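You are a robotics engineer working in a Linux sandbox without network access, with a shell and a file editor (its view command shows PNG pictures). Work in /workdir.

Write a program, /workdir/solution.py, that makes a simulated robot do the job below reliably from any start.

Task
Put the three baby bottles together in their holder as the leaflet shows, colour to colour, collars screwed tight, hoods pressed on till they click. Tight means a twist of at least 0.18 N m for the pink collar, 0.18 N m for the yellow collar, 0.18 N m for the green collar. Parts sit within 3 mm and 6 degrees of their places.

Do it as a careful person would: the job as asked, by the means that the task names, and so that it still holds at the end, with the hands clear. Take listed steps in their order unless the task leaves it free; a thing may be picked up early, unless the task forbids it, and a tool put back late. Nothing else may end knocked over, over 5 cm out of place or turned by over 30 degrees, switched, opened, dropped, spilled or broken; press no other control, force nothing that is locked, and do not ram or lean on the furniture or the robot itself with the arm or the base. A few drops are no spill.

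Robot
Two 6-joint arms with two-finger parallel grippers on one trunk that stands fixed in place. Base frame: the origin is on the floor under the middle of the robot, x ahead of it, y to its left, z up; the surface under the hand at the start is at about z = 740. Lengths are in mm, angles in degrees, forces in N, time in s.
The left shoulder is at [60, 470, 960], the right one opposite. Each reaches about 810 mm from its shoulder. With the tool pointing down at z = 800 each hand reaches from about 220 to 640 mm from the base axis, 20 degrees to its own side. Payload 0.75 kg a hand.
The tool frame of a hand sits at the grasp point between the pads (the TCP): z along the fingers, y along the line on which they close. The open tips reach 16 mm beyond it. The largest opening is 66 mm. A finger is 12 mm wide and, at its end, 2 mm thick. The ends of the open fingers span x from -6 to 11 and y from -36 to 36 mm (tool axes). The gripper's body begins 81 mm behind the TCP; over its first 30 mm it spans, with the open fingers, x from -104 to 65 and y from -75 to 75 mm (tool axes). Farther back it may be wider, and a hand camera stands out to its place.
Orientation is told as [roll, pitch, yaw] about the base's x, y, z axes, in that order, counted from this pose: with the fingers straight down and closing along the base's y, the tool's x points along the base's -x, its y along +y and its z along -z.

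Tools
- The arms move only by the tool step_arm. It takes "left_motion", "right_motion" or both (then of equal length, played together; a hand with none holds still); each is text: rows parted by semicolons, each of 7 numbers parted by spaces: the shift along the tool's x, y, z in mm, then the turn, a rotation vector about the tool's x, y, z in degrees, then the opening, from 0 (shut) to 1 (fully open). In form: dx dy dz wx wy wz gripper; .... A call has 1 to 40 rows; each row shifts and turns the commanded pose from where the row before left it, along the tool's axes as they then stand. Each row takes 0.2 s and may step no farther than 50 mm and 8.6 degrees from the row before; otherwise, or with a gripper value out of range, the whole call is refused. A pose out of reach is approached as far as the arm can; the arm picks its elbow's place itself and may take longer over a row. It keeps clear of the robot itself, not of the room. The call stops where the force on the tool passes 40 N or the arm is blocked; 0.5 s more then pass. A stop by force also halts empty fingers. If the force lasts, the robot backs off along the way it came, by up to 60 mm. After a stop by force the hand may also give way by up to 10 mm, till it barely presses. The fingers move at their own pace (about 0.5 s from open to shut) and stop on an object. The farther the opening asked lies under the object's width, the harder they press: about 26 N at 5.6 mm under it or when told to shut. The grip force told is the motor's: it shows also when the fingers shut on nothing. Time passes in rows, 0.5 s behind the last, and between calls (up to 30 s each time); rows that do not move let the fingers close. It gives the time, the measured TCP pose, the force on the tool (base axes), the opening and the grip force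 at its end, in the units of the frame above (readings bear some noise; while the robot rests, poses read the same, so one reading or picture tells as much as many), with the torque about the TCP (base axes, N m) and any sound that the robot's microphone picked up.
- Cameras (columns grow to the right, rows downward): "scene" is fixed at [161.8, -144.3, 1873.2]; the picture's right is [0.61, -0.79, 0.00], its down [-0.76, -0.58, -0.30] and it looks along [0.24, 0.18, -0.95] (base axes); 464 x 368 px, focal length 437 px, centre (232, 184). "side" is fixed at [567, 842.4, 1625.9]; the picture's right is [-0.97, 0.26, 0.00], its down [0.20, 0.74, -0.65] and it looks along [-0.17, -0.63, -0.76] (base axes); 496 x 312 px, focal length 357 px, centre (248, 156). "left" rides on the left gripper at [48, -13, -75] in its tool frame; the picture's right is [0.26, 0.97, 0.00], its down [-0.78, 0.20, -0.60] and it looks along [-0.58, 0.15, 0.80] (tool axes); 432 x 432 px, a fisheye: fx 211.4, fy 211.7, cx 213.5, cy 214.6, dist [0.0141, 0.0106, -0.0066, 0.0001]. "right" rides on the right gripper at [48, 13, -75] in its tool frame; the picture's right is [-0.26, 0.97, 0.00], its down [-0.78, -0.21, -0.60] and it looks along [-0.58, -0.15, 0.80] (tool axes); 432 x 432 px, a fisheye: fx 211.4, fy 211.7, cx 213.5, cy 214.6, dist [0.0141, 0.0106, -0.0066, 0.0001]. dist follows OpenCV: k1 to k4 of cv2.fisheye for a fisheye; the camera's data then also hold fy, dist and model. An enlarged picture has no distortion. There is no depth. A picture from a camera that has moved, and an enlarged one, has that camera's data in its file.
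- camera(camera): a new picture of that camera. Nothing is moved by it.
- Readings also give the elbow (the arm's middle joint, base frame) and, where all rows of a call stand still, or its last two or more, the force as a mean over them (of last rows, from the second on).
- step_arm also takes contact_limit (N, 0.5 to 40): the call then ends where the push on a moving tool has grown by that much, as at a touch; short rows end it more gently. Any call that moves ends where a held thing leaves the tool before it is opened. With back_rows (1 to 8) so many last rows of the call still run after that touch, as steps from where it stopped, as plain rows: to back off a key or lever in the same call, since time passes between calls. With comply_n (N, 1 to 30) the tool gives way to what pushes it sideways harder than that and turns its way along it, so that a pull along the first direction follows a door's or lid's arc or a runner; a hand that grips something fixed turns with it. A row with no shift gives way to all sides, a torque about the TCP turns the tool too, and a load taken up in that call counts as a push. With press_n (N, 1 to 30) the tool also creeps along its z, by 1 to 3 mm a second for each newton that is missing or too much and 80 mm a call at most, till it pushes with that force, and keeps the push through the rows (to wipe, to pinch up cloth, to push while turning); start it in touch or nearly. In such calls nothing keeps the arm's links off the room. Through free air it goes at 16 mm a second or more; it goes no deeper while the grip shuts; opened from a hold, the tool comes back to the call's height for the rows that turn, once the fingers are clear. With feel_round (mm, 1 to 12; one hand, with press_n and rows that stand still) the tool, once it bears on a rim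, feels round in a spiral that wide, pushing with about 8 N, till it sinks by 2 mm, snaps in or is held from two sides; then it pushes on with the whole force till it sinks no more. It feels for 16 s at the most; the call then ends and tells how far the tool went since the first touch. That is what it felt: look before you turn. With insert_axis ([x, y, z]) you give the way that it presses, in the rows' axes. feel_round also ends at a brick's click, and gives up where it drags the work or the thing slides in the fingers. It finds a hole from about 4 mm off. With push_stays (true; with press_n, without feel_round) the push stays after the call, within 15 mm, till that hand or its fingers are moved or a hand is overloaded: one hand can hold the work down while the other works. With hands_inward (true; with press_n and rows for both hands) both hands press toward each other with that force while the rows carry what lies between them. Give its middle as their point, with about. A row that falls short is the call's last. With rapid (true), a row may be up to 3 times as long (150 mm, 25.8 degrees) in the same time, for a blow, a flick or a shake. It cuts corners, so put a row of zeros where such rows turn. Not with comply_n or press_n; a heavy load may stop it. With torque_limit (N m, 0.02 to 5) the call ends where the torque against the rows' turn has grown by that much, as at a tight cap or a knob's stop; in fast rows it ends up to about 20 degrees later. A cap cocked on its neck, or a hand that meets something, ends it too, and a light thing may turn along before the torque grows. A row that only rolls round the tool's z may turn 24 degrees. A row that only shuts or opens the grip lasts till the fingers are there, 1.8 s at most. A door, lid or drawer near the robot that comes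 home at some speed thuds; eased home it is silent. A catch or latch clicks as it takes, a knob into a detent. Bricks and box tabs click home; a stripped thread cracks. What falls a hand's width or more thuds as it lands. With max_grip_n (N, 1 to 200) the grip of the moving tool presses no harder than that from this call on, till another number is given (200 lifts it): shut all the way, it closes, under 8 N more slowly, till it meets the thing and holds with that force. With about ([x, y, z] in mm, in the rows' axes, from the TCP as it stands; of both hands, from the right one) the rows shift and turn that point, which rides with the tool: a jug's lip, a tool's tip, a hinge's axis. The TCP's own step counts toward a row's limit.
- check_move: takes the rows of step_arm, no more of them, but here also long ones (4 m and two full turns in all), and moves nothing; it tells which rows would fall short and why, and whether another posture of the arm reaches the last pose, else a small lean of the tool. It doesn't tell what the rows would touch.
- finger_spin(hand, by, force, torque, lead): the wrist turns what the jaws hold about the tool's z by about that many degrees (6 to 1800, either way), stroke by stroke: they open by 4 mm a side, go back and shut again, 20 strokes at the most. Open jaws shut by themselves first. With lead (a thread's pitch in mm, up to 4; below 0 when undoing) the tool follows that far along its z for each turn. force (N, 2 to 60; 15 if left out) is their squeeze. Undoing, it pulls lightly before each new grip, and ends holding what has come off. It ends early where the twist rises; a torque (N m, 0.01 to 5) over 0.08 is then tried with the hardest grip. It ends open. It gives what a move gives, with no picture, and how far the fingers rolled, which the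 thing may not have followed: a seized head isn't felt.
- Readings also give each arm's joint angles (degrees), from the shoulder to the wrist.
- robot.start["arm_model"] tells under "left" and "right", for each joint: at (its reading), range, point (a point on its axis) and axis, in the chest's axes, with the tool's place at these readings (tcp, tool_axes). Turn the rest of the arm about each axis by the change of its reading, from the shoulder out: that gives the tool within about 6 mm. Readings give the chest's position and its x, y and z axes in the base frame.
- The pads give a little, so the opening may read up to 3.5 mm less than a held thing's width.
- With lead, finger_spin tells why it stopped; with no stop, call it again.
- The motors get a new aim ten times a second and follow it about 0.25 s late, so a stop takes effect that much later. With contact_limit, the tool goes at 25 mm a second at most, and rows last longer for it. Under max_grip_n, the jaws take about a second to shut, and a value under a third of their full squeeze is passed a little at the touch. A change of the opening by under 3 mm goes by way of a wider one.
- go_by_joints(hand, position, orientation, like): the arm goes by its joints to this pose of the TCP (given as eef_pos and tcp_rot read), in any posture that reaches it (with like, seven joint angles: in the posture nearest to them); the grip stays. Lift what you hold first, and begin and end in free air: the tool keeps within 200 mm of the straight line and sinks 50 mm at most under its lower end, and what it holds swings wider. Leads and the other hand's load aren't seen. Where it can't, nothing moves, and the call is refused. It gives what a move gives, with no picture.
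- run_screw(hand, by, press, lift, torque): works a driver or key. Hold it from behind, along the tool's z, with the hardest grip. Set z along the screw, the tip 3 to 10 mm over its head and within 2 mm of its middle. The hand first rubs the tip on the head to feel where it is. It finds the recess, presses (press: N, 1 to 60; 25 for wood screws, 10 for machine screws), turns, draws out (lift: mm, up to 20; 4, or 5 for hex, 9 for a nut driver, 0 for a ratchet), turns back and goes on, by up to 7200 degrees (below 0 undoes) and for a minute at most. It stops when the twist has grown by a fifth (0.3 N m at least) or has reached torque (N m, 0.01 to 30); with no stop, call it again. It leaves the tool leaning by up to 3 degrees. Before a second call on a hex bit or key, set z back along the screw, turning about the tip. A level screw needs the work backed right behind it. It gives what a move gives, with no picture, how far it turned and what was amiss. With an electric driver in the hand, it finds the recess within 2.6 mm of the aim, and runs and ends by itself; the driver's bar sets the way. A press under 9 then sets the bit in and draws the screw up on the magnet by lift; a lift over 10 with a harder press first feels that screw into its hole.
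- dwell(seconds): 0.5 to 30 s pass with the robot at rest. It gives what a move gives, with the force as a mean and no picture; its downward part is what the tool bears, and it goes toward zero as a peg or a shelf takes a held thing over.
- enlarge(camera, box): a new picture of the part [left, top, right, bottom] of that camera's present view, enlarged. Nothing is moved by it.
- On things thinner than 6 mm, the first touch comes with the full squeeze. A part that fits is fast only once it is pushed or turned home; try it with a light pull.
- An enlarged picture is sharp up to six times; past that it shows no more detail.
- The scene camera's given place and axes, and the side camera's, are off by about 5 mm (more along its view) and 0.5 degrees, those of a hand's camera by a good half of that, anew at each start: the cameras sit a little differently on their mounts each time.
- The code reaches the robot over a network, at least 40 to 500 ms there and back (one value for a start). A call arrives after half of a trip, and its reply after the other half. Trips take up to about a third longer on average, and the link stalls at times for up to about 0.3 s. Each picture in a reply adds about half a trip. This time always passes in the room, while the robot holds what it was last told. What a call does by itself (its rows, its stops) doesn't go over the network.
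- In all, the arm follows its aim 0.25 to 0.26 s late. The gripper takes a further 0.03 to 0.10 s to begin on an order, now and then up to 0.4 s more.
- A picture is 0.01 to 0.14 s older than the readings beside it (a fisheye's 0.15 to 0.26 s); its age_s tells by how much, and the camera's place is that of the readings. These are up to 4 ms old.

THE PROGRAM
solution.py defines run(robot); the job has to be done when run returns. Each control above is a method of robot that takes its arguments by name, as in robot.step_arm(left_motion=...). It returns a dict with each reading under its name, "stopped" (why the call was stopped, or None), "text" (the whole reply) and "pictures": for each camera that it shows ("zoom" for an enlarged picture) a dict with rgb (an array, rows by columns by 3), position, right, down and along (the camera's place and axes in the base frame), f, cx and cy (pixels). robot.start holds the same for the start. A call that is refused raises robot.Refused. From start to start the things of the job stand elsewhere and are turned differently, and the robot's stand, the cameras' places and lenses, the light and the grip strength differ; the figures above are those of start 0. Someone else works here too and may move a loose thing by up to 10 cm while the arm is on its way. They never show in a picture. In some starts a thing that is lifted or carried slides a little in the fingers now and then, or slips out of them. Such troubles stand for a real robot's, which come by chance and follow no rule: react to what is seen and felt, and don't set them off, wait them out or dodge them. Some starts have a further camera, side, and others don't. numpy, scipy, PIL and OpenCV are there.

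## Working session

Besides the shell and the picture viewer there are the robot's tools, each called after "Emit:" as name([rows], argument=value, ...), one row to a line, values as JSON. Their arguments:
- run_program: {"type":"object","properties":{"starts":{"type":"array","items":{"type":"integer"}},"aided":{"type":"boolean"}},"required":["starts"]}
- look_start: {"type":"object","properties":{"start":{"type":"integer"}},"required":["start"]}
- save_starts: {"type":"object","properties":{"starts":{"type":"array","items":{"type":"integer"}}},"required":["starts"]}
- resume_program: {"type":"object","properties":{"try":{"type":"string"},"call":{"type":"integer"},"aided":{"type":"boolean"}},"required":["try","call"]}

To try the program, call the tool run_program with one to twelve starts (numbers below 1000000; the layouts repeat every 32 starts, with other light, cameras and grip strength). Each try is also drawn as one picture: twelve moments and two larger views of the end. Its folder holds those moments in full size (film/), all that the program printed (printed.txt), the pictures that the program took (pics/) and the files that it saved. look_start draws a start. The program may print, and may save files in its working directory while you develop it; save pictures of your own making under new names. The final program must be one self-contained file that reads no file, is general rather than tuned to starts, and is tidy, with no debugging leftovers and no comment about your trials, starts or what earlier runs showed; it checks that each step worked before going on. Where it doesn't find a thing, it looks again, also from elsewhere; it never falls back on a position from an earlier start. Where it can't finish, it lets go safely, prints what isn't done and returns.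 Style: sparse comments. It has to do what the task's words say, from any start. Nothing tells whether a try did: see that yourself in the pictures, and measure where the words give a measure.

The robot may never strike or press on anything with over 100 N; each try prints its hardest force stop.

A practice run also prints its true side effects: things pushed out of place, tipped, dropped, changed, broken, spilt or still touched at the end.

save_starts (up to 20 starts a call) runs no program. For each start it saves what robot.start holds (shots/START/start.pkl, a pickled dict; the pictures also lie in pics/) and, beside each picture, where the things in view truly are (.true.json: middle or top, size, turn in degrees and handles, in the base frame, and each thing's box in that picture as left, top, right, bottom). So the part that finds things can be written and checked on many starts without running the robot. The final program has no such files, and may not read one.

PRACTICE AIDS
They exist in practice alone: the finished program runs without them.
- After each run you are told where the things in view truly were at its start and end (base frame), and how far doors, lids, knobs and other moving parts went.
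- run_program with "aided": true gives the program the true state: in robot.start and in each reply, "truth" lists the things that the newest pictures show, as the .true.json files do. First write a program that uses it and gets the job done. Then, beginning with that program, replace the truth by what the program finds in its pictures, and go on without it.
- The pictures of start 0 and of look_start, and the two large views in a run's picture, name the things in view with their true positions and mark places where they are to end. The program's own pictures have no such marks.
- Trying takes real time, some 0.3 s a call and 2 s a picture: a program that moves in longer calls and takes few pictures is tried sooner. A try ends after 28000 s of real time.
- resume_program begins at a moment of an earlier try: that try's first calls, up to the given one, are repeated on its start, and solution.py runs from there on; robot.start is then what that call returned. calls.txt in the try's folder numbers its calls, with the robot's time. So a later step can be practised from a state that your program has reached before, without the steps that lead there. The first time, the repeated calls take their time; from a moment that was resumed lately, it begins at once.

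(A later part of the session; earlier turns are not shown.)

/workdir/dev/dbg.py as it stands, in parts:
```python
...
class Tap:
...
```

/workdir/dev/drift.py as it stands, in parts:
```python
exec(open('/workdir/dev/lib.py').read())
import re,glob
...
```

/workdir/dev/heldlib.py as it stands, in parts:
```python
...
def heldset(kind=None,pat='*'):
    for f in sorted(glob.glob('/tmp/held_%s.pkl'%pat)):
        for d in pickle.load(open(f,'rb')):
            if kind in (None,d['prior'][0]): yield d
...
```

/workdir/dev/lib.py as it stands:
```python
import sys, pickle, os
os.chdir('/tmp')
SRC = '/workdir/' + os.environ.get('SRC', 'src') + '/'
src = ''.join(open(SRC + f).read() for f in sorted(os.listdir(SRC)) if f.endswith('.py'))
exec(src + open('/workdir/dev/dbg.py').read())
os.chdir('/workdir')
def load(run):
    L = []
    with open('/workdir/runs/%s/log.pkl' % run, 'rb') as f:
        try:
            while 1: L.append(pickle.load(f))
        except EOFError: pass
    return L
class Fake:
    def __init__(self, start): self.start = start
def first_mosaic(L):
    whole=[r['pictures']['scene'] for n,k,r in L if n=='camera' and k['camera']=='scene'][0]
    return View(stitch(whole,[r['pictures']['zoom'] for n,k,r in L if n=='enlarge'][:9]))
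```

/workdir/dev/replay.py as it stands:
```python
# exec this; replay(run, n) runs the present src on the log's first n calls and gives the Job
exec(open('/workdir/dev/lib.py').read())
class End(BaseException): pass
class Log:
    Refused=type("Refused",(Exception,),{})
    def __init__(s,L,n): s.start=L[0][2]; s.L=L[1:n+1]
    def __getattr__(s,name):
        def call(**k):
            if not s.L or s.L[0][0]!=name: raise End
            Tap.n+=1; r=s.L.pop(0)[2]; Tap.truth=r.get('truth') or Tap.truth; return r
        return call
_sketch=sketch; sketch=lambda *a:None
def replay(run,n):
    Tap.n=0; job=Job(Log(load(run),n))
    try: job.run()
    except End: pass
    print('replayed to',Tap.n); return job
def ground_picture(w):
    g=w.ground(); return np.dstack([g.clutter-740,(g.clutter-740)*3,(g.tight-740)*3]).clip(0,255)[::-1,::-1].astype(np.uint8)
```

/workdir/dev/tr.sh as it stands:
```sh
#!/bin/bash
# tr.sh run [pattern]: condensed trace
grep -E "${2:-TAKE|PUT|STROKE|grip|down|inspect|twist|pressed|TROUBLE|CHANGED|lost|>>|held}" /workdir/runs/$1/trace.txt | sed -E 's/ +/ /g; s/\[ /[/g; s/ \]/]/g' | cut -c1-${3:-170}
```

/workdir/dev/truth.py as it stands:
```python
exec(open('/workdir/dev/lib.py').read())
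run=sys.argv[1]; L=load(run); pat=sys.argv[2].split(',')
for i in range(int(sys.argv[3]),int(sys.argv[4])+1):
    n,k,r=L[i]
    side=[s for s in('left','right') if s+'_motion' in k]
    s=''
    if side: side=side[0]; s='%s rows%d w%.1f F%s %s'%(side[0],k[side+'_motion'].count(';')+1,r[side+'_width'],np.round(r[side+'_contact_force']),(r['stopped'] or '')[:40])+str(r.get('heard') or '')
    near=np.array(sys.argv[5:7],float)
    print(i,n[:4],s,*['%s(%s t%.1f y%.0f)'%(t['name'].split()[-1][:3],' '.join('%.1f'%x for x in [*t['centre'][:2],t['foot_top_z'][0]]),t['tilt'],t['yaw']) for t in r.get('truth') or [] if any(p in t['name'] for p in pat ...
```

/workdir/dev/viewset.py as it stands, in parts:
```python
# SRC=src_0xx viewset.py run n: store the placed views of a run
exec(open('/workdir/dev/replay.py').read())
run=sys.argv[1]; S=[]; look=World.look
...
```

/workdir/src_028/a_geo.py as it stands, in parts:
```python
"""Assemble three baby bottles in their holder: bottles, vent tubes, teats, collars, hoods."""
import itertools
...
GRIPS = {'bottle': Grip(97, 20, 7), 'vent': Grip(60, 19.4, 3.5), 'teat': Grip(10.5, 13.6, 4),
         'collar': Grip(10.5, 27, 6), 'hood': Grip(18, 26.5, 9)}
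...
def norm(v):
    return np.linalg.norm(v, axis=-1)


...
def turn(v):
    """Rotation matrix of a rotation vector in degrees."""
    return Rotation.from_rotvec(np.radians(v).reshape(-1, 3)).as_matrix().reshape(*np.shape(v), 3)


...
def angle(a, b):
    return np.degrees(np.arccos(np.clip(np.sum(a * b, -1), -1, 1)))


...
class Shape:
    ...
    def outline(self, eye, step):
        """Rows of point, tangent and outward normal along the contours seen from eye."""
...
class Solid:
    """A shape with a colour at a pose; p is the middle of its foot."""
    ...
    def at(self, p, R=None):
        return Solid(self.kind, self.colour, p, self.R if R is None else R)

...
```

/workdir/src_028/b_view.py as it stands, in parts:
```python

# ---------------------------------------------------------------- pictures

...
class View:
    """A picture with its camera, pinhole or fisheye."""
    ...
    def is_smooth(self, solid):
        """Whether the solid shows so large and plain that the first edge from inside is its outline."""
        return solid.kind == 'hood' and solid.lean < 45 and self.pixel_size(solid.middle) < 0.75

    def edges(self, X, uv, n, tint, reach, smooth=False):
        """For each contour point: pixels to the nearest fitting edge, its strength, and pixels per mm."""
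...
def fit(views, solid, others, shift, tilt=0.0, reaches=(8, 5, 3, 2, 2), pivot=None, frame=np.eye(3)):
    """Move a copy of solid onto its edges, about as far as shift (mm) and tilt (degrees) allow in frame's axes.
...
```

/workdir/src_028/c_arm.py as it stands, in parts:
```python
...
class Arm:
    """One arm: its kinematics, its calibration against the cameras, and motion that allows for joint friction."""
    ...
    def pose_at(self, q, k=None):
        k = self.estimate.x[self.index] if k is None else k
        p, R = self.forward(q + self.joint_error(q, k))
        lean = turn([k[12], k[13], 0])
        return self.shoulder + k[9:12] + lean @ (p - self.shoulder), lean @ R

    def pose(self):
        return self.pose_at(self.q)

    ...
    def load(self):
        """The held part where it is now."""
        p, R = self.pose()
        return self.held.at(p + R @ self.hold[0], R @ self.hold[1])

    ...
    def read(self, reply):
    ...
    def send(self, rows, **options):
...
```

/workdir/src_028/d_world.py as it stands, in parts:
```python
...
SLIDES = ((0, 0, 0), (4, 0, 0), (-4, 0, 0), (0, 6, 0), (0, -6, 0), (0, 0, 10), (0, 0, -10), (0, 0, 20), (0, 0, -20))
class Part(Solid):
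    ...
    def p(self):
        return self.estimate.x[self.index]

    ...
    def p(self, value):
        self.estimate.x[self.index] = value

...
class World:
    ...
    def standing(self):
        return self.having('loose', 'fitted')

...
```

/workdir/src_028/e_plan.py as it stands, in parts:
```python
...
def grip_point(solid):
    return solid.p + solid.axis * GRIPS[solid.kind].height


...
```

```bash
cd /workdir && s(){ awk -F'[][]' -v a=$2 -v b=$3 '$2>=a && $2<=b' runs/$1/trace.txt | grep -v "\] *seen" | sed -E 's/ +/ /g' | cut -c1-190; }; s 028_start76 233 241; echo; s 028_start65 300 336; echo; s 028_start101 230 262; echo; s 028_start72 702 722
```

```text
[234] down [ 0.9 -0.5 -1.4] [-1.5 1.4 11.6] 
[238] inspect green collar 0.85 [ 0.6 -0.1 -1. ] 1.5 0.83 tub(569 134 800 y-143 t0) bot(569 134 752 y57 t0) tea(570 134 864 y-38 t0) col(569 134 851 y91 t0)
[238] STROKE green collar [567.1 143.2 850.8] left tilt 24 way -318 span 150
[240] confirm 0.87 0.85 [-0. 0.1 -0.1] 0
[241] TROUBLE the left hand is blocked

[302] inspect green collar 0.86 [ 0.1 0.3 -0.8] 1.3 0.88 tea(522 90 864 y52 t0) bot(522 90 752 y-79 t0) tub(522 90 800 y174 t0) col(522 90 851 y-54 t0)
[302] STROKE green collar [524.3 100.4 850.9] left tilt 24 way -318 span 162
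[304] confirm 0.85 0.84 [-0.2 -0.1 0.3] 0
[308] confirm 0.84 0.80 [ 0.2 0.1 -0.2] 0
[309] TROUBLE the left hand is blocked
[311] STROKE green collar [524.2 100.5 850.6] left tilt 24 way -318 span 162
[313] confirm 0.85 0.60 [ 0.5 0.2 -0.8] 0
[317] confirm 0.79 0.66 [ 0.5 0.4 -0.7] 0
[320] settled 3 [-0.2 -0.3 0.9] 0.3
[321] collar grip 52.4 [ 0.4 0.7 -0.6] tea(522 90 864 y52 t0) bot(522 90 752 y-79 t0) tub(522 90 800 y174 t0) col(522 90 851 y-54 t0)
[323] twist 162 turned 162 F [-4.6 1.9 16.3] T [ 2. -10. 4.] [-1.2 -0.8 -2.7] None
[325] STROKE green collar [524.2 100.5 848.8] left tilt 18 way -324 span 150
[327] confirm 0.78 0.74 [ 0.1 0.2 -0.3] 0
[328] settled 1 [-0.2 0.1 -1.2] 0.2
[329] collar grip 51.3 [ 0.7 -0.8 4.1] tea(522 90 865 y50 t0) bot(523 89 753 y-81 t0) tub(523 90 801 y173 t0) col(523 89 850 y143 t0)
[331] twist 150 turned 150 F [-5.5 3.4 16.1] T [-16. -50. 8.] [-0.4 -0.1 -2. ] None
[333] STROKE green collar [524.1 100.5 847.1] left tilt 18 way -318 span 162
[335] confirm 0.75 0.77 [ 0. -0. 0.] 0
[336] TROUBLE the left hand is blocked

[230] PUT teat [520.8 52.3 864. ] tilt 18 way 312 cost 1.5
[232] held 0.87 0.87 [-1. 1.2 0.9] [1. 0.3 0. ] [0. 0. 0.] [0. 0. 0.]
[234] held 0.87 0.87 [-0.1 0.1 0.1] [0.3 0. 0. ] [0. 0. 0.] [-0. 0. 0.]
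[234] settled 0 [-0.1 -0.1 -0.1] 0.3
[236] down [0.3 0.5 0.1] [ 3.8 -3.8 9.7] 
[240] inspect teat 0.71 [4.5 3.7 1.7] 7.1 0.21 tub(522 49 800 y78 t0) tea(528 53 862 y83 t9) bot(523 49 752 y5 t0)
[242] inspect teat 0.84 [5.4 3.6 1.6] 9.3 0.20 tub(522 49 800 y78 t0) tea(528 53 862 y83 t9) bot(523 49 752 y5 t0)
[245] inspect teat 0.83 [5.5 3.5 1.2] 9.0 0.42 tub(522 49 800 y78 t0) tea(528 53 862 y83 t9) bot(523 49 752 y5 t0)
[245] TROUBLE the teat doesn't sit right
[247] TAKE teat [523.9 53.3 865.4] 9 left tilt 24 way 348 cost 2.0
[251] confirm 0.86 0.81 [-0.1 -0.1 -0.1] 10
[252] TROUBLE the left hand is blocked
[254] TAKE teat [523.4 53.5 866.8] 10 left tilt 24 way 312 cost 2.7
[256] confirm 0.80 0.78 [ 0.1 0.1 -0.2] 10
[260] confirm 0.94 0.96 [ 0.1 -0. -0. ] 9
[260] settled 0 [-0.1 -0.3 -0.1] 0.7
[261] grip 25.5 [-0.1 -0.4 -0.5] tub(523 49 800 y78 t0) tea(528 53 862 y83 t9) bot(523 49 752 y5 t0)
[262] PUT teat [520.9 51.5 864. ] tilt 24 way 312 cost 1.4

[702] PUT green hood [518.8 -37. 862.5] tilt 24 way 48 cost 2.0
[704] held 0.83 0.83 [-0.2 0.2 -0.1] [ 0.8 -0. 0. ] [0. 0. 0.] [0. 0. 0.]
[706] held 0.81 0.81 [-0.2 -0.1 0.3] [ 0.2 -0.3 -0. ] [0. 0. 0.] [-0. 0. -0.]
[708] settled 2 [-0.7 0.7 0.4] 0.2
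[709] down [-1. 4.8 6.6] [ 5. 6.4 13.2] 
[712] held 0.84 0.84 [0. 0.2 0.2] [ 0.6 -0.4 -0. ] [0. 0. 0.] [0. 0. 0.]
[712] settled 0 [1.1 0.1 1.2] 0.6
[713] down [-1. 4.3 7.2] [-9.8 -7.2 6.2] 
[716] held 0.81 0.87 [0. 0.1 0. ] [ 0.3 -0.2 -0. ] [ 0.4 0.7 -0.1] [ 2.3 -1.7 -0. ]
[717] settled 1 [-0.3 0.8 1. ] 0.2
[718] down [-2.6 3.8 6.6] [-7.2 -6.1 6.2] 
[721] held 0.86 0.91 [ 0. -0.1 0.1] [ 0.4 -0.3 -0. ] [0.2 0.4 0. ] [ 1.7 -1.6 -0. ]
[722] TROUBLE the right hand is blocked
```

```bash
cd /workdir && cat > dev/joints.py <<'EOF'
# SRC=src_0xx joints.py run first last: planned and reached joints of calls
exec(open('/workdir/dev/replay.py').read())
run,a,b=sys.argv[1],int(sys.argv[2]),int(sys.argv[3]); send=Arm.send
np.set_printoptions(precision=1,suppress=True,linewidth=200)
def tap(s,rows,**k):
    pl,cm,q0=s.planned,s.command,s.q; r=send(s,rows,**k)
    if Tap.n>=a: print(Tap.n,len(rows),'plan',pl,'cmd-plan',cm-pl,'got-plan',s.q-pl,'off',s.pose_at(s.q)[0]-s.pose_at(pl)[0],'F',s.force,(r or '')[:30])
    return r
Arm.send=tap
replay(run,b)
EOF
export OMP_NUM_THREADS=1 OPENBLAS_NUM_THREADS=1 SRC=src_028; python3 dev/joints.py 028_start76 238 241 > /tmp/a.txt & python3 dev/joints.py 028_start65 305 336 > /tmp/b.txt; wait; cat /tmp/a.txt /tmp/b.txt | sed -E 's/ +/ /g' | grep -v Trying;  python3 dev/joints.py 028_start101 248 252 > /tmp/a.txt & python3 dev/joints.py 028_start72 703 722 > /tmp/b.txt; wait; cat /tmp/a.txt /tmp/b.txt | sed -E 's/ +/ /g' | grep -v Trying
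```

```text
239 18 plan [-43. 53.9 32.4 27.3 84.8 -83.5] cmd-plan [-0.1 -0.3 -0.8 0.1 0.2 -0.1] got-plan [ 0. 0.8 0.8 -0.4 -0.7 -0.4] off [ -1.4 -0.6 -13.2] F [ 9.9 -8.2 2. ] 
241 6 plan [-43. 53.6 36.3 27.4 81.6 -85. ] cmd-plan [-0.1 -2.4 -0.1 0.1 -0.2 -0.1] got-plan [-0.1 -0.8 -0. 0.3 0.2 0.1] off [0.3 0.2 8.4] F [ 13. -11. 1.2] 
replayed to 241
305 3 plan [-47.6 53.6 36.3 24.2 85.7 -94.9] cmd-plan [-0.1 -2.4 -0.1 0.1 -0.2 -0.1] got-plan [ 0. -0.5 -0. -0.1 -0.3 0.1] off [ 1. -0.8 4.8] F [ 10.9 -11.5 0.9] 
306 3 plan [-47.6 53.7 39.3 24.3 82.8 -96.2] cmd-plan [-0.1 -0.3 -0.1 0.1 -0.2 -0.1] got-plan [ 0.1 -0.5 1.5 0.1 -1.1 -0.4] off [-0. 0.8 -2.7] F [ 1.5 -1.3 2.3] 
307 3 plan [-47.4 59.9 30.4 23.6 88.9 -93.2] cmd-plan [ 0.1 -0.4 -0.8 -0.1 0.2 0.1] got-plan [-0.1 -0.5 1.2 0.2 -0.4 -0.4] off [-1.5 0.6 -0.6] F [-9.9 10.8 -1. ] 
309 1 plan [-47.5 59.4 31.5 23.7 88.1 -93.5] cmd-plan [ 0.1 -2.5 -0.8 -0.1 -0.2 0.1] got-plan [-0. 0.2 -2.8 -0.2 1.2 0.5] off [ 2. -3.8 11.9] F [ 0.1 0.3 -1. ] 
310 1 plan [-47.5 59.5 30. 23.6 88.8 -93.3] cmd-plan [ 0.1 -2.6 0.7 0. -0.9 -0.2] got-plan [ 0. -0. -1. -0.1 0.4 0.1] off [ 1.1 -1.4 5.7] F [ 1.9 -2.3 -1.3] 
311 9 plan [-47.9 48.3 39.8 24.9 82.4 -96.6] cmd-plan [-0.1 -2.3 -0.1 0.1 -0.2 -0.1] got-plan [ 0.1 0.6 0.2 0. 0. -0. ] off [-0. 1.4 -7.5] F [ 12.6 -14.5 1. ] 
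312 4 plan [-47.6 53.9 32.4 24.2 89. -93.4] cmd-plan [ 0.1 -0.3 -0.8 -0.1 0.2 0.1] got-plan [-0.1 -0.3 1.1 -0.1 -0.5 -0.3] off [-1.4 0.3 -2.8] F [-9.8 11.4 -1.2] 
314 4 plan [-47.6 53.6 36.3 24.2 85.7 -94.9] cmd-plan [ 0.1 -2.4 -0.1 0.1 -0.2 -0.1] got-plan [ 0. 0.2 -0.9 0. 0.6 0.3] off [ 0.7 -0.1 2.6] F [ 12.5 -14.8 -0.8] 
315 3 plan [-47.6 53.8 39.3 24.3 82.8 -96.2] cmd-plan [ 0.1 -0.3 -0.1 0.1 -0.2 -0.1] got-plan [ 0. 0. -0. 0.1 -0.1 0. ] off [ 0.8 0. -0. ] F [ 1.6 -1.5 2.3] 
316 3 plan [-47.4 59.9 30.3 23.6 88.9 -93.2] cmd-plan [ 0.1 -0.4 -0.8 -0.1 0.2 0.1] got-plan [-0. 0.4 -0.4 -0. 0.4 -0. ] off [-0.5 0.2 -1.8] F [-8.7 11.5 0.3] 
318 1 plan [-47.4 60.2 29.9 23.6 89.2 -93.2] cmd-plan [ 0.1 -2.5 -0.8 -0.1 0.2 0.1] got-plan [ 0. -0.8 0.4 -0. -0.5 -0. ] off [ 1.1 -1.1 6.1] F [ 9. -9.8 -1.1] 
319 2 plan [-47.4 59.9 30.4 23.6 88.9 -93.3] cmd-plan [ 0.1 -0.4 -0.1 0.1 0.2 0.1] got-plan [-0. -0.4 1.1 -0. -0.4 -0. ] off [-1.1 0.9 -1.7] F [ 0.1 -0.8 2.6] 
320 1 plan [-47.4 59.6 31. 23.6 88.5 -93.3] cmd-plan [ 0.1 -2.5 -0.1 0.1 -0.2 0.1] got-plan [ 0. 0.2 -0.1 0.2 0. 0.1] off [ 0.4 0.6 -1.5] F [ 0.1 -0.7 -3.1] 
321 1 plan [-47.4 59.8 30.9 23.7 88.5 -93.2] cmd-plan [ 0.1 -2.6 -0.1 -0. -0.2 0. ] got-plan [ 0. -0.1 0.3 0.1 -0.1 0. ] off [0.3 0.5 0.3] F [ 4.3 -4.5 -0.2] 
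322 7 plan [-47.4 59.6 31.2 23.8 88.3 -93.2] cmd-plan [ 0.1 1. 0.7 -0.6 -0.2 0.1] got-plan [-0.1 0.6 -0.9 0.3 0.5 0.2] off [ 0.5 -0.1 -0.9] F [ 3.6 -4.9 18. ] 
323 24 plan [-30.8 60.1 30.6 -25. 88.5 86.2] cmd-plan [0.1 1. 0.7 0.6 0.2 0.1] got-plan [-0.1 0.2 -0.1 0. 0.2 -0.5] off [-1.1 -0.8 -0.9] F [-4.6 1.9 16.3] 
324 4 plan [-31. 60.3 30.5 -24.9 88.7 85.7] cmd-plan [ 0.1 -0.4 -0.1 -0.1 0.2 0.1] got-plan [ 0. -0. 0.1 -0.1 -0. 0. ] off [-0.1 -0.1 0.1] F [-1.1 0.1 7.1] 
325 1 plan [-31. 60.3 30.5 -24.9 88.7 85.7] cmd-plan [ 0.1 -0.4 -0.1 -0.1 0.2 0.1] got-plan [ 0. 0. 0.1 0.2 -0. 0.1] off [ 0.2 1. -1.3] F [-1. 0.5 2.8] 
326 31 plan [-45.3 56.8 35.3 17.4 84.7 -86.1] cmd-plan [-0.1 -0.4 -0.8 0.1 0.2 -0.1] got-plan [ 0. -0.1 0.5 0.1 -0.2 -0.1] off [-0.2 0.7 -1.2] F [-10.4 10.9 -0.2] 
328 1 plan [-45.3 56.6 35.8 17.5 84.4 -86.2] cmd-plan [-0.1 -2.4 -0.8 0.1 -0.2 -0.1] got-plan [ 0. -0.1 -0.2 -0. 0.1 -0.1] off [ 0.3 -0.1 2.3] F [ 5. -4.4 -1.7] 
329 1 plan [-45.3 56.6 35.7 17.4 84.5 -86.2] cmd-plan [-0.1 -2.4 -0.7 0.1 -0.3 -0.1] got-plan [-0. -0.1 -0.3 0.1 0.1 -0.2] off [ 0.6 -0.8 2.8] F [ 2.5 -2.2 -0.5] 
330 7 plan [-45.3 56.4 35.4 17.5 84.5 -86.4] cmd-plan [-0.1 1.1 0.7 -0.4 0.4 -0.1] got-plan [-0. -0.2 0.6 0.2 -0.2 -0.6] off [-0.6 1. -1.4] F [ 6.7 -6. 17.6] 
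331 22 plan [-33.1 57.2 34.4 -18.7 85.4 77.4] cmd-plan [0.1 1.1 0.7 0.4 0.3 0.1] got-plan [-0. 0.2 -0.4 0. 0.3 0.3] off [-0.4 -0.1 -0.3] F [-5.5 3.4 16.1] 
332 4 plan [-33.1 57.4 34.1 -18.7 85.7 77.7] cmd-plan [ 0.1 -0.4 -0.1 -0.1 0.2 0.1] got-plan [ 0. 0.5 -0.9 -0. 0.7 0.2] off [ 0.1 -0.1 0.3] F [-10.8 6.9 2.7] 
333 1 plan [-33.1 57.4 34.1 -18.7 85.7 77.7] cmd-plan [ 0.1 -0.4 -0.1 -0.1 0.2 0.1] got-plan [ 0. 1. -0.7 0.1 0.8 -0.1] off [-1.3 1.4 -6.9] F [-3.9 2.5 1.8] 
334 33 plan [-45.4 60.3 28.9 17.5 89.4 -90.9] cmd-plan [-0.1 -0.4 -0.8 0.1 0.2 -0.1] got-plan [-0.1 1.3 -2. -0. 1.2 0.2] off [-0.4 -0.6 -3.3] F [ 1.1 -1.1 1.3] 
336 1 plan [-45.4 61.2 27.2 17.5 90.6 -90.7] cmd-plan [ 0.1 -0.4 -0.8 0.1 0.2 -0.1] got-plan [-0.1 0.5 1.8 -0. -1.2 -0.5] off [ -2.4 1. -14.6] F [ 5.5 -6.1 -0.6] 
replayed to 336
248 30 plan [-15. -45. 135. -0. 85. 0.] cmd-plan [-0.1 -0.4 -0.1 -0.1 0.2 -0.1] got-plan [-0.9 -0.3 0.2 0.7 -0.5 -1.1] off [ 0.8 -0.1 -0.4] F [ 2.9 -0.8 2. ] 
249 40 plan [-43.9 50.6 35. 7.4 77.6 -35.3] cmd-plan [-0.1 -0.3 -0.8 0.1 -0.2 -0.1] got-plan [ 0.4 -0.2 0.7 -0.1 -0.5 -0.3] off [ 2.4 3.4 -1.7] F [-9.9 10. -2.3] 
250 1 plan [-43.9 50.6 35. 7.4 77.6 -35.3] cmd-plan [-0.1 -0.3 -0.8 0.1 -0.2 -0.1] got-plan [ 0.4 -0.2 0.6 -0.1 -0.4 -0.3] off [ 2.5 3.3 -1.6] F [-9.8 9.3 -1.9] 
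252 4 plan [-43.5 51.1 36.7 6.1 76.1 -35. ] cmd-plan [ 0.1 -2.4 -0.1 0.1 -0.2 -0.1] got-plan [ 0. -0.5 -0.6 -0.1 0.7 0. ] off [-0.3 -0. 8.4] F [ 7.7 -8.1 1.9] 
replayed to 252
703 21 plan [43.8 48.5 41.5 -0.8 69.1 -9.6] cmd-plan [ 0.1 -2.4 -0.1 0.1 -0.2 -0.1] got-plan [-0.1 -0.7 -0. 0.1 0.3 -0.1] off [ 0.5 -1.2 7.2] F [11. 9.9 1.3] 
705 8 plan [43.9 49.6 45.9 -1.4 64.2 -9.5] cmd-plan [ 0.1 -0.3 -0.1 -0.1 -0.2 0.1] got-plan [ 0.4 -0.1 -0.1 -0.4 -0.6 0.8] off [-0.7 4.2 2.7] F [2.1 1.5 2.6] 
707 2 plan [43.9 50.1 44.9 -1.4 65. -9.5] cmd-plan [-0.1 -0.3 -0.8 0.1 0.2 -0.1] got-plan [ 0.3 0.2 0.2 -0. -0.1 0.3] off [-2.9 1.9 -3.2] F [-9.2 -7.2 1.2] 
708 1 plan [43.9 50. 45. -1.5 64.9 -9.3] cmd-plan [-0.1 -2.4 -0.8 -0.1 -0.2 -0.1] got-plan [-0.2 0.4 -0.7 0. 0.6 -0.5] off [ 1.3 -1.2 -0.7] F [-1.8 -0.5 -4.1] 
709 5 plan [43.9 50.4 46.3 -1.3 63.2 -9.5] cmd-plan [-0.1 -0.3 -0.1 0.1 -0.2 -0.1] got-plan [ 0.2 -0.3 -0.4 0.6 -0.2 -0.2] off [-0.8 4.7 6.6] F [ 5. 6.4 13.2] 
710 4 plan [44.1 50.1 45.9 -0.7 63. -9.8] cmd-plan [-0.1 -1.3 -0.5 0.1 -0.2 -0.1] got-plan [-0.1 0.1 -0.2 0.2 0.2 -0.1] off [-0.1 -0.2 0. ] F [-2.8 -2.6 0.2] 
711 2 plan [43.9 50.1 44.9 -1.4 65. -9.5] cmd-plan [-0.1 -2.4 -0.8 -0.1 0.2 0.1] got-plan [ 0.1 -0. 0.5 0.1 -0. -0.4] off [-1.9 -0.3 -2.6] F [-0.8 1.2 -4.3] 
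713 5 plan [44. 51.2 44.7 -1.6 64.8 -9.4] cmd-plan [-0.1 -0.3 -0.8 -0.1 -0.2 0.1] got-plan [ 0.3 -0.7 0.3 0.2 -0.8 0.4] off [-0.9 4.1 7.2] F [-9.8 -7.2 6.2] 
714 4 plan [44.2 50.5 45. -1.4 64. -9. ] cmd-plan [-0.1 -1.4 -0.5 -0.1 -0.2 0.1] got-plan [ 0. -0. 0.2 -0.1 -0.6 0.4] off [ 0.7 0.7 -0.3] F [7.5 8. 3.6] 
715 2 plan [44.1 50.8 43.3 -1.6 66.5 -9.2] cmd-plan [-0.1 -0.3 -0.8 -0.1 0.2 -0.1] got-plan [ 0.1 -0. 0.4 -0.1 -0.3 0.4] off [-1.2 0.6 -2.4] F [-9.6 -8.8 -0.7] 
717 1 plan [44.3 55.1 34.3 -2.4 74.4 -8.8] cmd-plan [ 0.1 -0.3 -0.8 -0.1 0.2 0.1] got-plan [-0.1 -0.6 1.2 -0. -0.9 -0.1] off [ 0.7 -1.3 -0.2] F [-9.5 -9.3 1.2] 
718 5 plan [44.3 55.2 36.3 -2.4 72.3 -8.9] cmd-plan [ 0.1 -0.3 -0.1 -0.1 -0.2 0.1] got-plan [ 0.3 -0.2 -0.8 0.1 0.6 0.2] off [-1.6 3.3 6.6] F [-7.2 -6.1 6.2] 
719 4 plan [44.5 55. 35.5 -2.3 72.9 -8.6] cmd-plan [ 0.1 -1.4 -0.5 -0.1 -0.2 0.1] got-plan [-0. 0.1 -1.1 0. 0.7 0.2] off [1. 0.7 5. ] F [1.1 1.5 0.4] 
720 2 plan [44.1 54.9 34.8 -2.3 74.2 -9. ] cmd-plan [-0.1 -2.4 -0.1 -0.1 0.2 -0.1] got-plan [-0. 0.3 -0.5 -0. 0.8 0. ] off [-0.8 -1. -0.6] F [ 6.4 6.3 -1.6] 
722 1 plan [44.2 61.5 21.4 -2.6 83.8 -8.8] cmd-plan [ 0.1 -0.4 -0.8 -0.1 0.2 0.1] got-plan [-0.1 3.2 -4.6 -0. 2.7 -0.4] off [ 0.6 -1.6 -10.4] F [ 4.1 3.2 -1.2] 
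replayed to 722
```

```bash
cd /workdir && python3 dev/truth.py 028_start72 collar,hood 703 724 510 -16 40 | cut -c1-170;  python3 dev/truth.py 028_start72 collar,hood 754 765 510 -16 40 | cut -c1-170; python3 dev/truth.py 028_start75 collar,hood 479 496 440 126 140 | sed 's/col([^)]*)//;s/col([^)]*)//' | cut -c1-170; dev/tr.sh 028_start75 | awk -F'[][]' '$2>=478 && $2<=499' | cut -c1-150
```

```text
703 step r rows21 w51.7 F[11. 10.  1.]  col(511.0 -16.0 845.0 t0.0 y-154) hoo(518.0 -32.0 916.0 t1.0 y-10)
704 came  col(511.0 -16.0 845.0 t0.0 y-154) hoo(518.0 -32.0 916.0 t1.0 y-10)
705 step r rows8 w51.7 F[2. 2. 3.]  col(512.0 -18.0 845.0 t1.0 y-154) hoo(517.0 -27.0 876.0 t1.0 y-10)
706 came  col(512.0 -18.0 845.0 t1.0 y-154) hoo(516.0 -28.0 870.0 t1.0 y-10)
707 step r rows2 w51.7 F[-9. -7.  1.]  col(511.0 -19.0 845.0 t1.0 y-153) hoo(515.0 -28.0 870.0 t1.0 y-10)
708 step r rows1 w51.7 F[-2. -0. -4.]  col(515.0 -21.0 844.0 t4.0 y-155) hoo(520.0 -32.0 873.0 t1.0 y-10)
709 step r rows5 w52.0 F[ 5.  6. 13.]  col(513.0 -16.0 845.0 t0.0 y-155) hoo(517.0 -26.0 869.0 t0.0 y-10)
710 step r rows4 w52.0 F[-2. -2. -1.]  col(512.0 -16.0 845.0 t0.0 y-155) hoo(517.0 -26.0 870.0 t1.0 y-10)
711 step r rows2 w52.0 F[-1.  1. -4.]  col(512.0 -21.0 844.0 t2.0 y-153) hoo(517.0 -31.0 871.0 t1.0 y-10)
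712 came  col(512.0 -21.0 844.0 t3.0 y-154) hoo(517.0 -31.0 871.0 t2.0 y-10)
713 step r rows5 w52.0 F[-10.  -7.   6.]  col(513.0 -16.0 845.0 t1.0 y-154) hoo(517.0 -26.0 870.0 t1.0 y-10)
714 step r rows4 w52.0 F[ 8. 10.  3.]  col(513.0 -16.0 845.0 t0.0 y-155) hoo(518.0 -26.0 870.0 t0.0 y-10)
715 step r rows2 w52.0 F[-10.  -9.  -1.]  col(511.0 -20.0 844.0 t2.0 y-154) hoo(516.0 -29.0 870.0 t2.0 y-10)
716 came  col(511.0 -20.0 844.0 t2.0 y-154) hoo(516.0 -29.0 870.0 t2.0 y-10)
717 step r rows1 w52.0 F[-10.  -9.   1.]  col(512.0 -22.0 844.0 t3.0 y-153) hoo(518.0 -31.0 871.0 t5.0 y-10)
718 step r rows5 w51.7 F[-7. -6.  6.]  col(511.0 -17.0 845.0 t0.0 y-152) hoo(515.0 -27.0 870.0 t0.0 y-9)
719 step r rows4 w51.7 F[7. 8. 1.]  col(511.0 -17.0 845.0 t0.0 y-152) hoo(516.0 -26.0 875.0 t0.0 y-9)
720 step r rows2 w51.7 F[ 6.  6. -2.]  col(513.0 -22.0 844.0 t4.0 y-154) hoo(517.0 -33.0 873.0 t1.0 y-9)
721 came  col(513.0 -22.0 844.0 t4.0 y-154) hoo(517.0 -33.0 873.0 t1.0 y-9)
722 step r rows1 w51.7 F[ 4.  3. -1.]  col(512.0 -16.0 845.0 t0.0 y-154) hoo(527.0 -25.0 885.0 t1.0 y-9)
723 step r rows10 w51.7 F[ 1.  3. -4.]  col(511.0 -16.0 845.0 t0.0 y-154) hoo(515.0 -38.0 917.0 t2.0 y-9)
724 step r rows30 w51.7 F[4. 0. 2.]  col(511.0 -16.0 845.0 t0.0 y-154)
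754 step r rows30 w51.0 F[10. 11.  0.]  col(511.0 -16.0 845.0 t0.0 y-154) hoo(511.0 -16.0 911.0 t0.0 y-22)
755 came  col(511.0 -16.0 845.0 t0.0 y-154) hoo(511.0 -16.0 911.0 t0.0 y-22)
756 step r rows7 w51.0 F[2. 2. 2.]  col(511.0 -16.0 845.0 t0.0 y-154) hoo(512.0 -17.0 872.0 t0.0 y-22)
757 came  col(511.0 -16.0 845.0 t0.0 y-154) hoo(512.0 -17.0 872.0 t0.0 y-22)
758 step r rows5 w51.0 F[-7. -7.  4.]  col(512.0 -13.0 844.0 t1.0 y-155) hoo(513.0 -15.0 870.0 t0.0 y-22)
759 step r rows4 w51.0 F[-2. -2. -0.]  col(512.0 -15.0 845.0 t0.0 y-155) hoo(513.0 -15.0 871.0 t0.0 y-22)
760 step r rows1 w51.0 F[-10. -10.  -1.]  col(512.0 -15.0 845.0 t0.0 y-155) hoo(511.0 -16.0 872.0 t1.0 y-22)
761 came  col(512.0 -15.0 845.0 t0.0 y-155) hoo(511.0 -16.0 872.0 t1.0 y-22)
762 step r rows5 w50.7 F[-1.  1.  3.]  col(512.0 -15.0 845.0 t0.0 y-155) hoo(511.0 -16.0 862.0 t4.0 y-24)
763 step r rows7 w50.7 F[-2. -2. 20.] snap col(510.0 -17.0 844.0 t1.0 y-155) hoo(509.0 -18.0 862.0 t1.0 y-24)
764 step r rows4 w50.7 F[0. 0. 2.]  col(510.0 -18.0 845.0 t2.0 y-155) hoo(509.0 -18.0 862.0 t2.0 y-24)
765 step r rows1 w65.6 F[2. 4. 3.]  col(511.0 -15.0 845.0 t0.0 y-155) hoo(511.0 -15.0 862.0 t0.0 y-25)
479 step l rows18 w51.8 F[ 2. -1.  2.]   hoo(434.0 38.0 862.0 t0.0 y28)  hoo(442.0 129.0 908.0 t0.0 y159) col(448.0 214.0 845.0 t0.0 y-122) hoo(561.0 63.0 740.0 t0.0 y26)
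480 came   hoo(434.0 38.0 862.0 t0.0 y28)  hoo(442.0 129.0 908.0 t0.0 y159) col(448.0 214.0 845.0 t0.0 y-122) hoo(561.0 63.0 740.0 t0.0 y26)
481 step l rows7 w51.8 F[ 2. -2.  2.]   hoo(434.0 38.0 862.0 t0.0 y28)  hoo(444.0 124.0 872.0 t1.0 y159) col(448.0 214.0 845.0 t0.0 y-122) hoo(561.0 63.0 740.0 t0.0 y26)
482 came   hoo(434.0 38.0 862.0 t0.0 y28)  hoo(444.0 124.0 871.0 t1.0 y159) col(448.0 214.0 845.0 t0.0 y-122) hoo(561.0 63.0 740.0 t0.0 y26)
483 step l rows1 w51.8 F[ 4. -3. -3.]   hoo(434.0 38.0 862.0 t0.0 y28)  hoo(440.0 126.0 873.0 t1.0 y159) col(448.0 214.0 845.0 t0.0 y-122) hoo(561.0 63.0 740.0 t0.0 y26)
484 step l rows1 w51.8 F[ 2. -2. -3.]   hoo(434.0 38.0 862.0 t0.0 y28)  hoo(441.0 126.0 875.0 t1.0 y159) col(448.0 214.0 845.0 t0.0 y-122) hoo(561.0 63.0 740.0 t0.0 y26)
485 step l rows6 w51.7 F[ 2. -5.  8.]   hoo(434.0 38.0 862.0 t0.0 y28)  hoo(445.0 122.0 863.0 t7.0 y158) col(448.0 214.0 845.0 t0.0 y-122) hoo(561.0 63.0 740.0 t0.0 y26)
486 step l rows7 w51.7 F[-2.  2. 18.]   hoo(434.0 38.0 862.0 t0.0 y28)  hoo(446.0 121.0 858.0 t12.0 y157) col(448.0 214.0 845.0 t0.0 y-122) hoo(561.0 63.0 740.0 t0.0 y26)
487 step l rows7 w51.5 F[ 5. -4. 21.]   hoo(434.0 38.0 862.0 t0.0 y28)  hoo(447.0 121.0 858.0 t12.0 y156) col(448.0 214.0 845.0 t0.0 y-122) hoo(561.0 63.0 740.0 t0.0 y26)
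488 step l rows4 w51.5 F[ 3. -2.  8.]   hoo(434.0 38.0 862.0 t0.0 y28)  hoo(448.0 121.0 858.0 t12.0 y155) col(448.0 214.0 845.0 t0.0 y-122) hoo(561.0 63.0 740.0 t0.0 y26)
489 step l rows3 w51.5 F[-0.  0. -4.]   hoo(434.0 38.0 862.0 t0.0 y28)  hoo(447.0 124.0 876.0 t12.0 y155) col(448.0 214.0 845.0 t0.0 y-122) hoo(561.0 63.0 740.0 t0.0 y26)
490 came   hoo(434.0 38.0 862.0 t0.0 y28)  hoo(447.0 124.0 876.0 t12.0 y155) col(448.0 214.0 845.0 t0.0 y-122) hoo(561.0 63.0 740.0 t0.0 y26)
491 step l rows3 w51.5 F[ 6. -7. -2.]   hoo(434.0 38.0 862.0 t0.0 y28)  hoo(442.0 126.0 872.0 t1.0 y154) col(448.0 214.0 845.0 t0.0 y-122) hoo(561.0 63.0 740.0 t0.0 y26)
492 step l rows5 w51.5 F[ 1. -1.  6.]   hoo(434.0 38.0 862.0 t0.0 y28)  hoo(442.0 127.0 863.0 t1.0 y154) col(448.0 214.0 845.0 t0.0 y-122) hoo(561.0 63.0 740.0 t0.0 y26)
493 step l rows7 w51.4 F[ 1. -1. 21.] snap  hoo(434.0 38.0 862.0 t0.0 y28)  hoo(440.0 127.0 862.0 t1.0 y154) col(448.0 214.0 845.0 t0.0 y-122) hoo(561.0 63.0 740.0 t0.0 y
494 step l rows4 w51.4 F[-0.  1.  6.]   hoo(434.0 38.0 862.0 t0.0 y28)  hoo(441.0 127.0 862.0 t0.0 y154) col(448.0 214.0 845.0 t0.0 y-122) hoo(561.0 63.0 740.0 t0.0 y26)
495 step l rows1 w65.9 F[ 1. -0.  2.]   hoo(434.0 38.0 862.0 t0.0 y28)  hoo(442.0 127.0 862.0 t0.0 y154) col(448.0 214.0 845.0 t0.0 y-122) hoo(561.0 63.0 740.0 t0.0 y26)
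496 step l rows8 w65.9 F[-0. -1. -4.]   hoo(434.0 38.0 862.0 t0.0 y28)  hoo(442.0 126.0 862.0 t0.0 y154) col(448.0 214.0 845.0 t0.0 y-122) hoo(561.0 63.0 740.0 t0.0 y26)
[478] PUT yellow hood [434.3 133. 862.5] tilt 0 way 312 cost 0.1
[480] held 0.73 0.73 [0.1 -0.1 -0.4] [0.2 0.3 0.] [0. 0. 0.] [0. 0. 0.]
[482] held 0.72 0.72 [-0.4 0.1 -0.2] [0.1 0.2 0.] [0. 0. 0.] [-0. 0. 0.]
[487] down [2. -2.7 -5.4] [3.8 -4.2 22.6] 
[490] held 0.35 0.68 [-0. -0.3 1.5] [-0.1 0. -0.] [-1.4 2. 6.3] [9.9 9.6 -0.]
[493] >> step_arm heard: snap
[493] down [-1.4 0.8 -2.1] [0.8 -0.8 21.8] snap
[497] inspect yellow hood 0.82 [-0.4 0.4 -0.6] 0.7 0.83 hol(442 126 740 y85 t0) bot(442 126 752 y67 t0) tea(441 126 864 y-173 t0) tub(441 126 800 y-61
[497] TAKE green hood [552.4 69.9 739.] 0 left tilt 18 way 336 cost 3.9
```

```bash
cd /workdir && export OMP_NUM_THREADS=1 OPENBLAS_NUM_THREADS=1; python3 dev/truth.py 028_start101 teat,feeding 234 240 522 50 40 | cut -c1-170; SRC=src_028 python3 dev/joints.py 028_start101 235 239 | sed -E 's/ +/ /g'; grep -c "doesn't sit right" runs/02[5-8]*/printed.txt | grep -v ":0"; grep -h "doesn't sit right" runs/02[5-8]*/printed.txt | sort | uniq -c
```

```text
234 came  tea(522.0 49.0 872.0 t1.0 y81) bot(522.0 49.0 752.0 t0.0 y5)
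235 step l rows5 w25.7 F[-1. -1.  5.]  tea(522.0 50.0 864.0 t1.0 y81) bot(522.0 49.0 752.0 t0.0 y5)
236 step l rows7 w25.7 F[ 4. -4. 10.]  tea(523.0 49.0 864.0 t0.0 y81) bot(522.0 49.0 752.0 t0.0 y5)
237 step l rows4 w25.7 F[ 2. -3.  8.]  tea(524.0 49.0 864.0 t0.0 y81) bot(523.0 49.0 752.0 t0.0 y5)
238 step l rows1 w44.7 F[ 0. -1.  2.]  tea(528.0 53.0 862.0 t9.0 y83) bot(523.0 49.0 752.0 t0.0 y5)
239 step l rows7 w44.7 F[-8.  8. -2.]  tea(528.0 53.0 862.0 t9.0 y83) bot(523.0 49.0 752.0 t0.0 y5)
240 came  tea(528.0 53.0 862.0 t9.0 y83) bot(523.0 49.0 752.0 t0.0 y5)
235 5 plan [-42.3 50. 46.4 0.4 66.2 4.7] cmd-plan [ 0.1 -0.3 -0.1 -0.1 -0.2 0.1] got-plan [ 0.1 0.2 -0.5 -0.2 0.6 0.3] off [0.2 0.5 0.4] F [-0.7 -0.8 5.3] 
236 7 plan [-42.2 50.2 45.9 0.2 66.8 5. ] cmd-plan [ 0.1 0.1 0.2 -0.1 0.1 0.1] got-plan [ 0.1 -0.2 0.4 -0.2 -0.5 0.1] off [ 0.5 -0.2 -0.2] F [ 3.8 -3.8 9.7] 
237 4 plan [-42.2 50.1 46.3 0.1 66.2 5.1] cmd-plan [ 0.1 -0.3 -0.1 -0.1 -0.2 0.1] got-plan [ 0.2 0.1 -0. -0.4 -0.2 0.3] off [ 1.1 0.1 -0.2] F [ 1.8 -3.4 8. ] 
238 1 plan [-42.2 50.1 46.3 0.1 66.2 5.1] cmd-plan [ 0.1 -0.3 -0.1 -0.1 -0.2 0.1] got-plan [ 0.2 0.1 0.2 -0.4 -0.2 0.3] off [ 0.6 0.6 -1.5] F [ 1.5 -1.5 3.3] 
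239 7 plan [-42. 49.6 38. -0.1 75. 4.9] cmd-plan [ 0.1 -0.3 -0.8 0.1 0.2 -0.1] got-plan [ 0.2 0.2 0.8 -0. -0.4 0.2] off [ 0.1 2.2 -6.5] F [-8.5 7.6 -2. ] 
replayed to 239
runs/026_start44/printed.txt:4
runs/027_start76/printed.txt:2
runs/028_start101/printed.txt:1
      1 Trying again: the bottle doesn't sit right.
      4 Trying again: the teat doesn't sit right.
      1 Trying again: the vent doesn't sit right.
      1 Trying again: the yellow collar doesn't sit right.
```

```bash
cd /workdir && cat > dev/heldset.py <<'EOF'
# SRC=src_0xx heldset.py run...: store the views of held parts
exec(open('/workdir/dev/replay.py').read())
fh=World.find_held; os.makedirs('/tmp/held',exist_ok=True)
def tap(self,arm,view):
    last=arm.load(); got=fh(self,arm,view)
    t=[t for t in Tap.truth if last.kind in t['name'].replace('vent tube','vent').replace('bottle holder','') and norm(np.array(t['centre'])-last.middle)<35]
    t=min(t,key=lambda t:norm(np.array(t['centre'])-last.middle)) if t else None
    S.append(dict(run=run,n=Tap.n,pic=L[Tap.n][2]['pictures'][arm.side],p=view.p,R=view.R,blind=view.blind,others=[(s.kind,s.colour,s.p.copy(),s.R) for s in self.standing()],
        last=(last.kind,last.colour,last.p,last.R),got=(got.kind,got.colour,got.p,got.R),tool=arm.pose(),tilt=t and t['tilt'])); return got
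World.find_held=tap
for run in sys.argv[1:]:
    S=[]; L=load(run); replay(run,5000); pickle.dump(S,open('/tmp/held/%s.pkl'%run,'wb'))
EOF
export OMP_NUM_THREADS=1 OPENBLAS_NUM_THREADS=1; (SRC=src_028 python3 dev/heldset.py 028_start{74,76,65,67,68,71} > /tmp/a.txt 2>&1 & SRC=src_028 python3 dev/heldset.py 028_start{72,73,75,78,79,101} > /tmp/b.txt 2>&1; wait); grep -h replayed /tmp/a.txt /tmp/b.txt | tr '\n' ' '; tail -n2 /tmp/b.txt
```

```text
replayed to 517 replayed to 544 replayed to 530 replayed to 488 replayed to 561 replayed to 643 replayed to 768 replayed to 555 replayed to 517 replayed to 655 replayed to 515 replayed to 625 All three bottles are assembled.
replayed to 625
```

```bash
cd /workdir && cat > dev/heldfits.py <<'EOF'
exec(open('/workdir/dev/lib.py').read())
import glob
rng=np.random.default_rng(int(sys.argv[1])); out=[]
for f in sorted(glob.glob('/tmp/held/*.pkl'))[int(sys.argv[1])::2]:
    for d in pickle.load(open(f,'rb')):
        v=View(d['pic']); v.p,v.R,v.blind=d['p'],d['R'],d['blind']; others=[Solid(*s) for s in d['others']]; last0,got=Solid(*d['last']),Solid(*d['got']); R=d['tool'][1]
        g=GRIPS[got.kind].height; opt=dict(pivot=g,frame=R); cases=[(None,last0)]
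        if d['tilt'] is not None and d['tilt']<=1 and got.lean<2.5:
            for k in range(2):
                sw=rng.uniform(-22,22) if k==0 else rng.uniform(-4,4); x,z=(rng.uniform(-1,1),rng.uniform(-1,1)) if k==0 else (rng.uniform(-4,4),rng.uniform(-9,3))
                T=turn(R[:,1]*sw); pv=got.p+got.axis*g; cases.append(((x,z,sw),got.at(pv+T@(got.p-pv)+R@[x,0,z],T@got.R)))
        for pert,last in cases:
            pivot=last.p+last.axis*g; H=[fit([v],last,others,[1.5,.5,1],[.7,1,.7],(6,4,2,2),**opt)]
            for x,z,sw in SLIDES:
                T=turn(R[:,1]*sw); H.append(fit([v],last.at(pivot+T@(last.p-pivot)+R@[x,0,z],T@last.R),others,[4,.7,4],[1.5,6,1.5],(10,7,5,3,2,2),**opt))
            rows=[]
            for s,sup in H:
                X,uv,n=v.outline(s,others); off,st,_=v.edges(X,uv,n,s.tint,2,v.is_smooth(s)) if len(X)>5 else (np.zeros(0),)*3
                rows.append([sup,len(X),np.sum(st*(np.abs(off-np.median(off))<1.2)) if len(X)>5 else 0,norm(s.p-last.p),norm(grip_point(s)-pivot),angle(s.axis,last.axis),norm((s.p-got.p)[:2]),abs((s.p-got.p)[2]),angle(s.axis,got.axis),s.lean])
            out.append((d['run'],d['n'],got.kind,d['tilt'],pert,np.array(rows)))
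pickle.dump(out,open('/tmp/heldfits%s.pkl'%sys.argv[1],'wb'))
EOF
export OMP_NUM_THREADS=1 OPENBLAS_NUM_THREADS=1; time (python3 dev/heldfits.py 0 & python3 dev/heldfits.py 1; wait)
```

```text
real	2m33.589s
user	4m59.781s
sys	0m0.361s
```

```bash
cd /workdir && cat > dev/heldeval.py <<'EOF'
import pickle,numpy as np
D=sum((pickle.load(open('/tmp/heldfits%d.pkl'%i,'rb')) for i in(0,1)),[])
def old(H):
    w=H[:,0]-.004*H[:,3]-.002*H[:,5]; w[0]=H[0,0]+.04; return w.argmax()
def ev(b,m,cs,ca,own=True):
    def f(H):
        e=(H[:,0]*H[:,1] if own else H[:,2])-b*H[:,1]; w=e/max(H[0,1],1)-cs*H[:,4]-ca*H[:,5]; w[0]=e[0]/max(H[0,1],1)+m; return w.argmax()
    return f
def oracle(H): return (H[:,6]+H[:,7]*.5+H[:,8]*.3).argmin()
def rep(name,f,show=False):
    o=[]
    for kind in('bottle','vent','teat','collar','hood'):
        a=[(d,d[5][f(d[5])]) for d in D if d[2]==kind]
        real=np.array([abs(h[9]-d[3]) for d,h in a if d[4] is None and d[3] is not None and d[3]<50])
        bad=lambda sel:np.mean([h[6]>2.5+2*(kind in('bottle','vent')) or h[8]>4 or h[7]>3 for d,h in a if d[4] is not None and sel(d[4])])*100
        o.append('%s %d/%d sw%2.0f%% sl%2.0f%%'%(kind[0],(real>3.5).sum(),len(real),bad(lambda p:abs(p[2])>4),bad(lambda p:abs(p[2])<=4)))
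        if show: print(kind,[(d[0][9:],d[1],d[3],round(h[9])) for d,h in a if d[4] is None and d[3] is not None and d[3]<50 and abs(h[9]-d[3])>3.5])
    print('%-22s'%name,' | '.join(o))
if __name__=='__main__':
    rep('old',old,True); rep('oracle',oracle)
    for b in(.2,.35,.5):
        for m in(.02,.04):
            for own in(1,0): rep('b%.2f m%.2f %d'%(b,m,own),ev(b,m,.004,.002,own))
    rep('x',ev(.35,.04,.004,.002),True)
EOF
python3 dev/heldeval.py
```

```text
bottle [('78', 76, 0, 10), ('78', 79, 10, 0), ('78', 83, 12, 0), ('78', 87, 15, 0), ('78', 91, 18, 1), ('78', 96, 20, 2), ('78', 102, 25, 1), ('78', 107, 28, 12), ('78', 122, 40, 0)]
vent []
teat [('72', 189, 2, 6)]
collar []
hood [('71', 594, 0, 6), ('79', 505, 0, 4), ('79', 508, 5, 1)]
old                    b 9/81 sw13% sl 0% | v 0/72 sw31% sl 6% | t 1/90 sw13% sl 4% | c 0/106 sw 3% sl 2% | h 3/104 sw12% sl 1%
oracle                 b 9/81 sw 0% sl 0% | v 0/72 sw 0% sl 1% | t 1/90 sw 2% sl 0% | c 0/106 sw 0% sl 0% | h 3/104 sw 1% sl 1%
b0.20 m0.02 1          b 10/81 sw 6% sl 4% | v 0/72 sw 6% sl 6% | t 3/90 sw 8% sl 4% | c 0/106 sw 1% sl 2% | h 4/104 sw10% sl 2%
b0.20 m0.02 0          b 9/81 sw 5% sl 4% | v 0/72 sw 8% sl 9% | t 3/90 sw 8% sl 1% | c 0/106 sw 0% sl 2% | h 4/104 sw10% sl 2%
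b0.20 m0.04 1          b 7/81 sw 8% sl 2% | v 0/72 sw12% sl10% | t 1/90 sw13% sl 3% | c 0/106 sw 1% sl 2% | h 3/104 sw10% sl 2%
b0.20 m0.04 0          b 9/81 sw 8% sl 2% | v 0/72 sw18% sl 9% | t 2/90 sw17% sl 1% | c 0/106 sw 0% sl 2% | h 2/104 sw15% sl 1%
b0.35 m0.02 1          b 10/81 sw 5% sl 4% | v 0/72 sw 2% sl 6% | t 1/90 sw 8% sl 3% | c 0/106 sw 1% sl 2% | h 3/104 sw10% sl 2%
b0.35 m0.02 0          b 9/81 sw 5% sl 4% | v 0/72 sw 6% sl 8% | t 2/90 sw 8% sl 1% | c 0/106 sw 0% sl 2% | h 4/104 sw10% sl 1%
b0.35 m0.04 1          b 7/81 sw 6% sl 2% | v 0/72 sw10% sl 8% | t 1/90 sw13% sl 3% | c 0/106 sw 1% sl 2% | h 3/104 sw10% sl 1%
b0.35 m0.04 0          b 8/81 sw 6% sl 2% | v 0/72 sw18% sl 9% | t 1/90 sw15% sl 1% | c 0/106 sw 0% sl 2% | h 2/104 sw14% sl 1%
b0.50 m0.02 1          b 7/81 sw 5% sl 4% | v 0/72 sw 0% sl 8% | t 1/90 sw12% sl 3% | c 0/106 sw 1% sl 2% | h 3/104 sw11% sl 1%
b0.50 m0.02 0          b 9/81 sw 5% sl 2% | v 0/72 sw 8% sl 8% | t 1/90 sw10% sl 1% | c 0/106 sw 0% sl 2% | h 4/104 sw 9% sl 1%
b0.50 m0.04 1          b 7/81 sw 6% sl 2% | v 0/72 sw 8% sl 8% | t 1/90 sw13% sl 4% | c 0/106 sw 1% sl 2% | h 3/104 sw11% sl 1%
b0.50 m0.04 0          b 8/81 sw 6% sl 2% | v 0/72 sw16% sl 8% | t 1/90 sw12% sl 1% | c 0/106 sw 0% sl 2% | h 1/104 sw12% sl 1%
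bottle [('78', 76, 0, 10), ('78', 79, 10, 0), ('78', 83, 12, 0), ('78', 87, 15, 0), ('78', 91, 18, 1), ('78', 102, 25, 21), ('78', 122, 40, 0)]
vent []
teat [('72', 189, 2, 6)]
collar []
hood [('71', 594, 0, 5), ('79', 505, 0, 4), ('79', 508, 5, 1)]
x                      b 7/81 sw 6% sl 2% | v 0/72 sw10% sl 8% | t 1/90 sw13% sl 3% | c 0/106 sw 1% sl 2% | h 3/104 sw10% sl 1%
```

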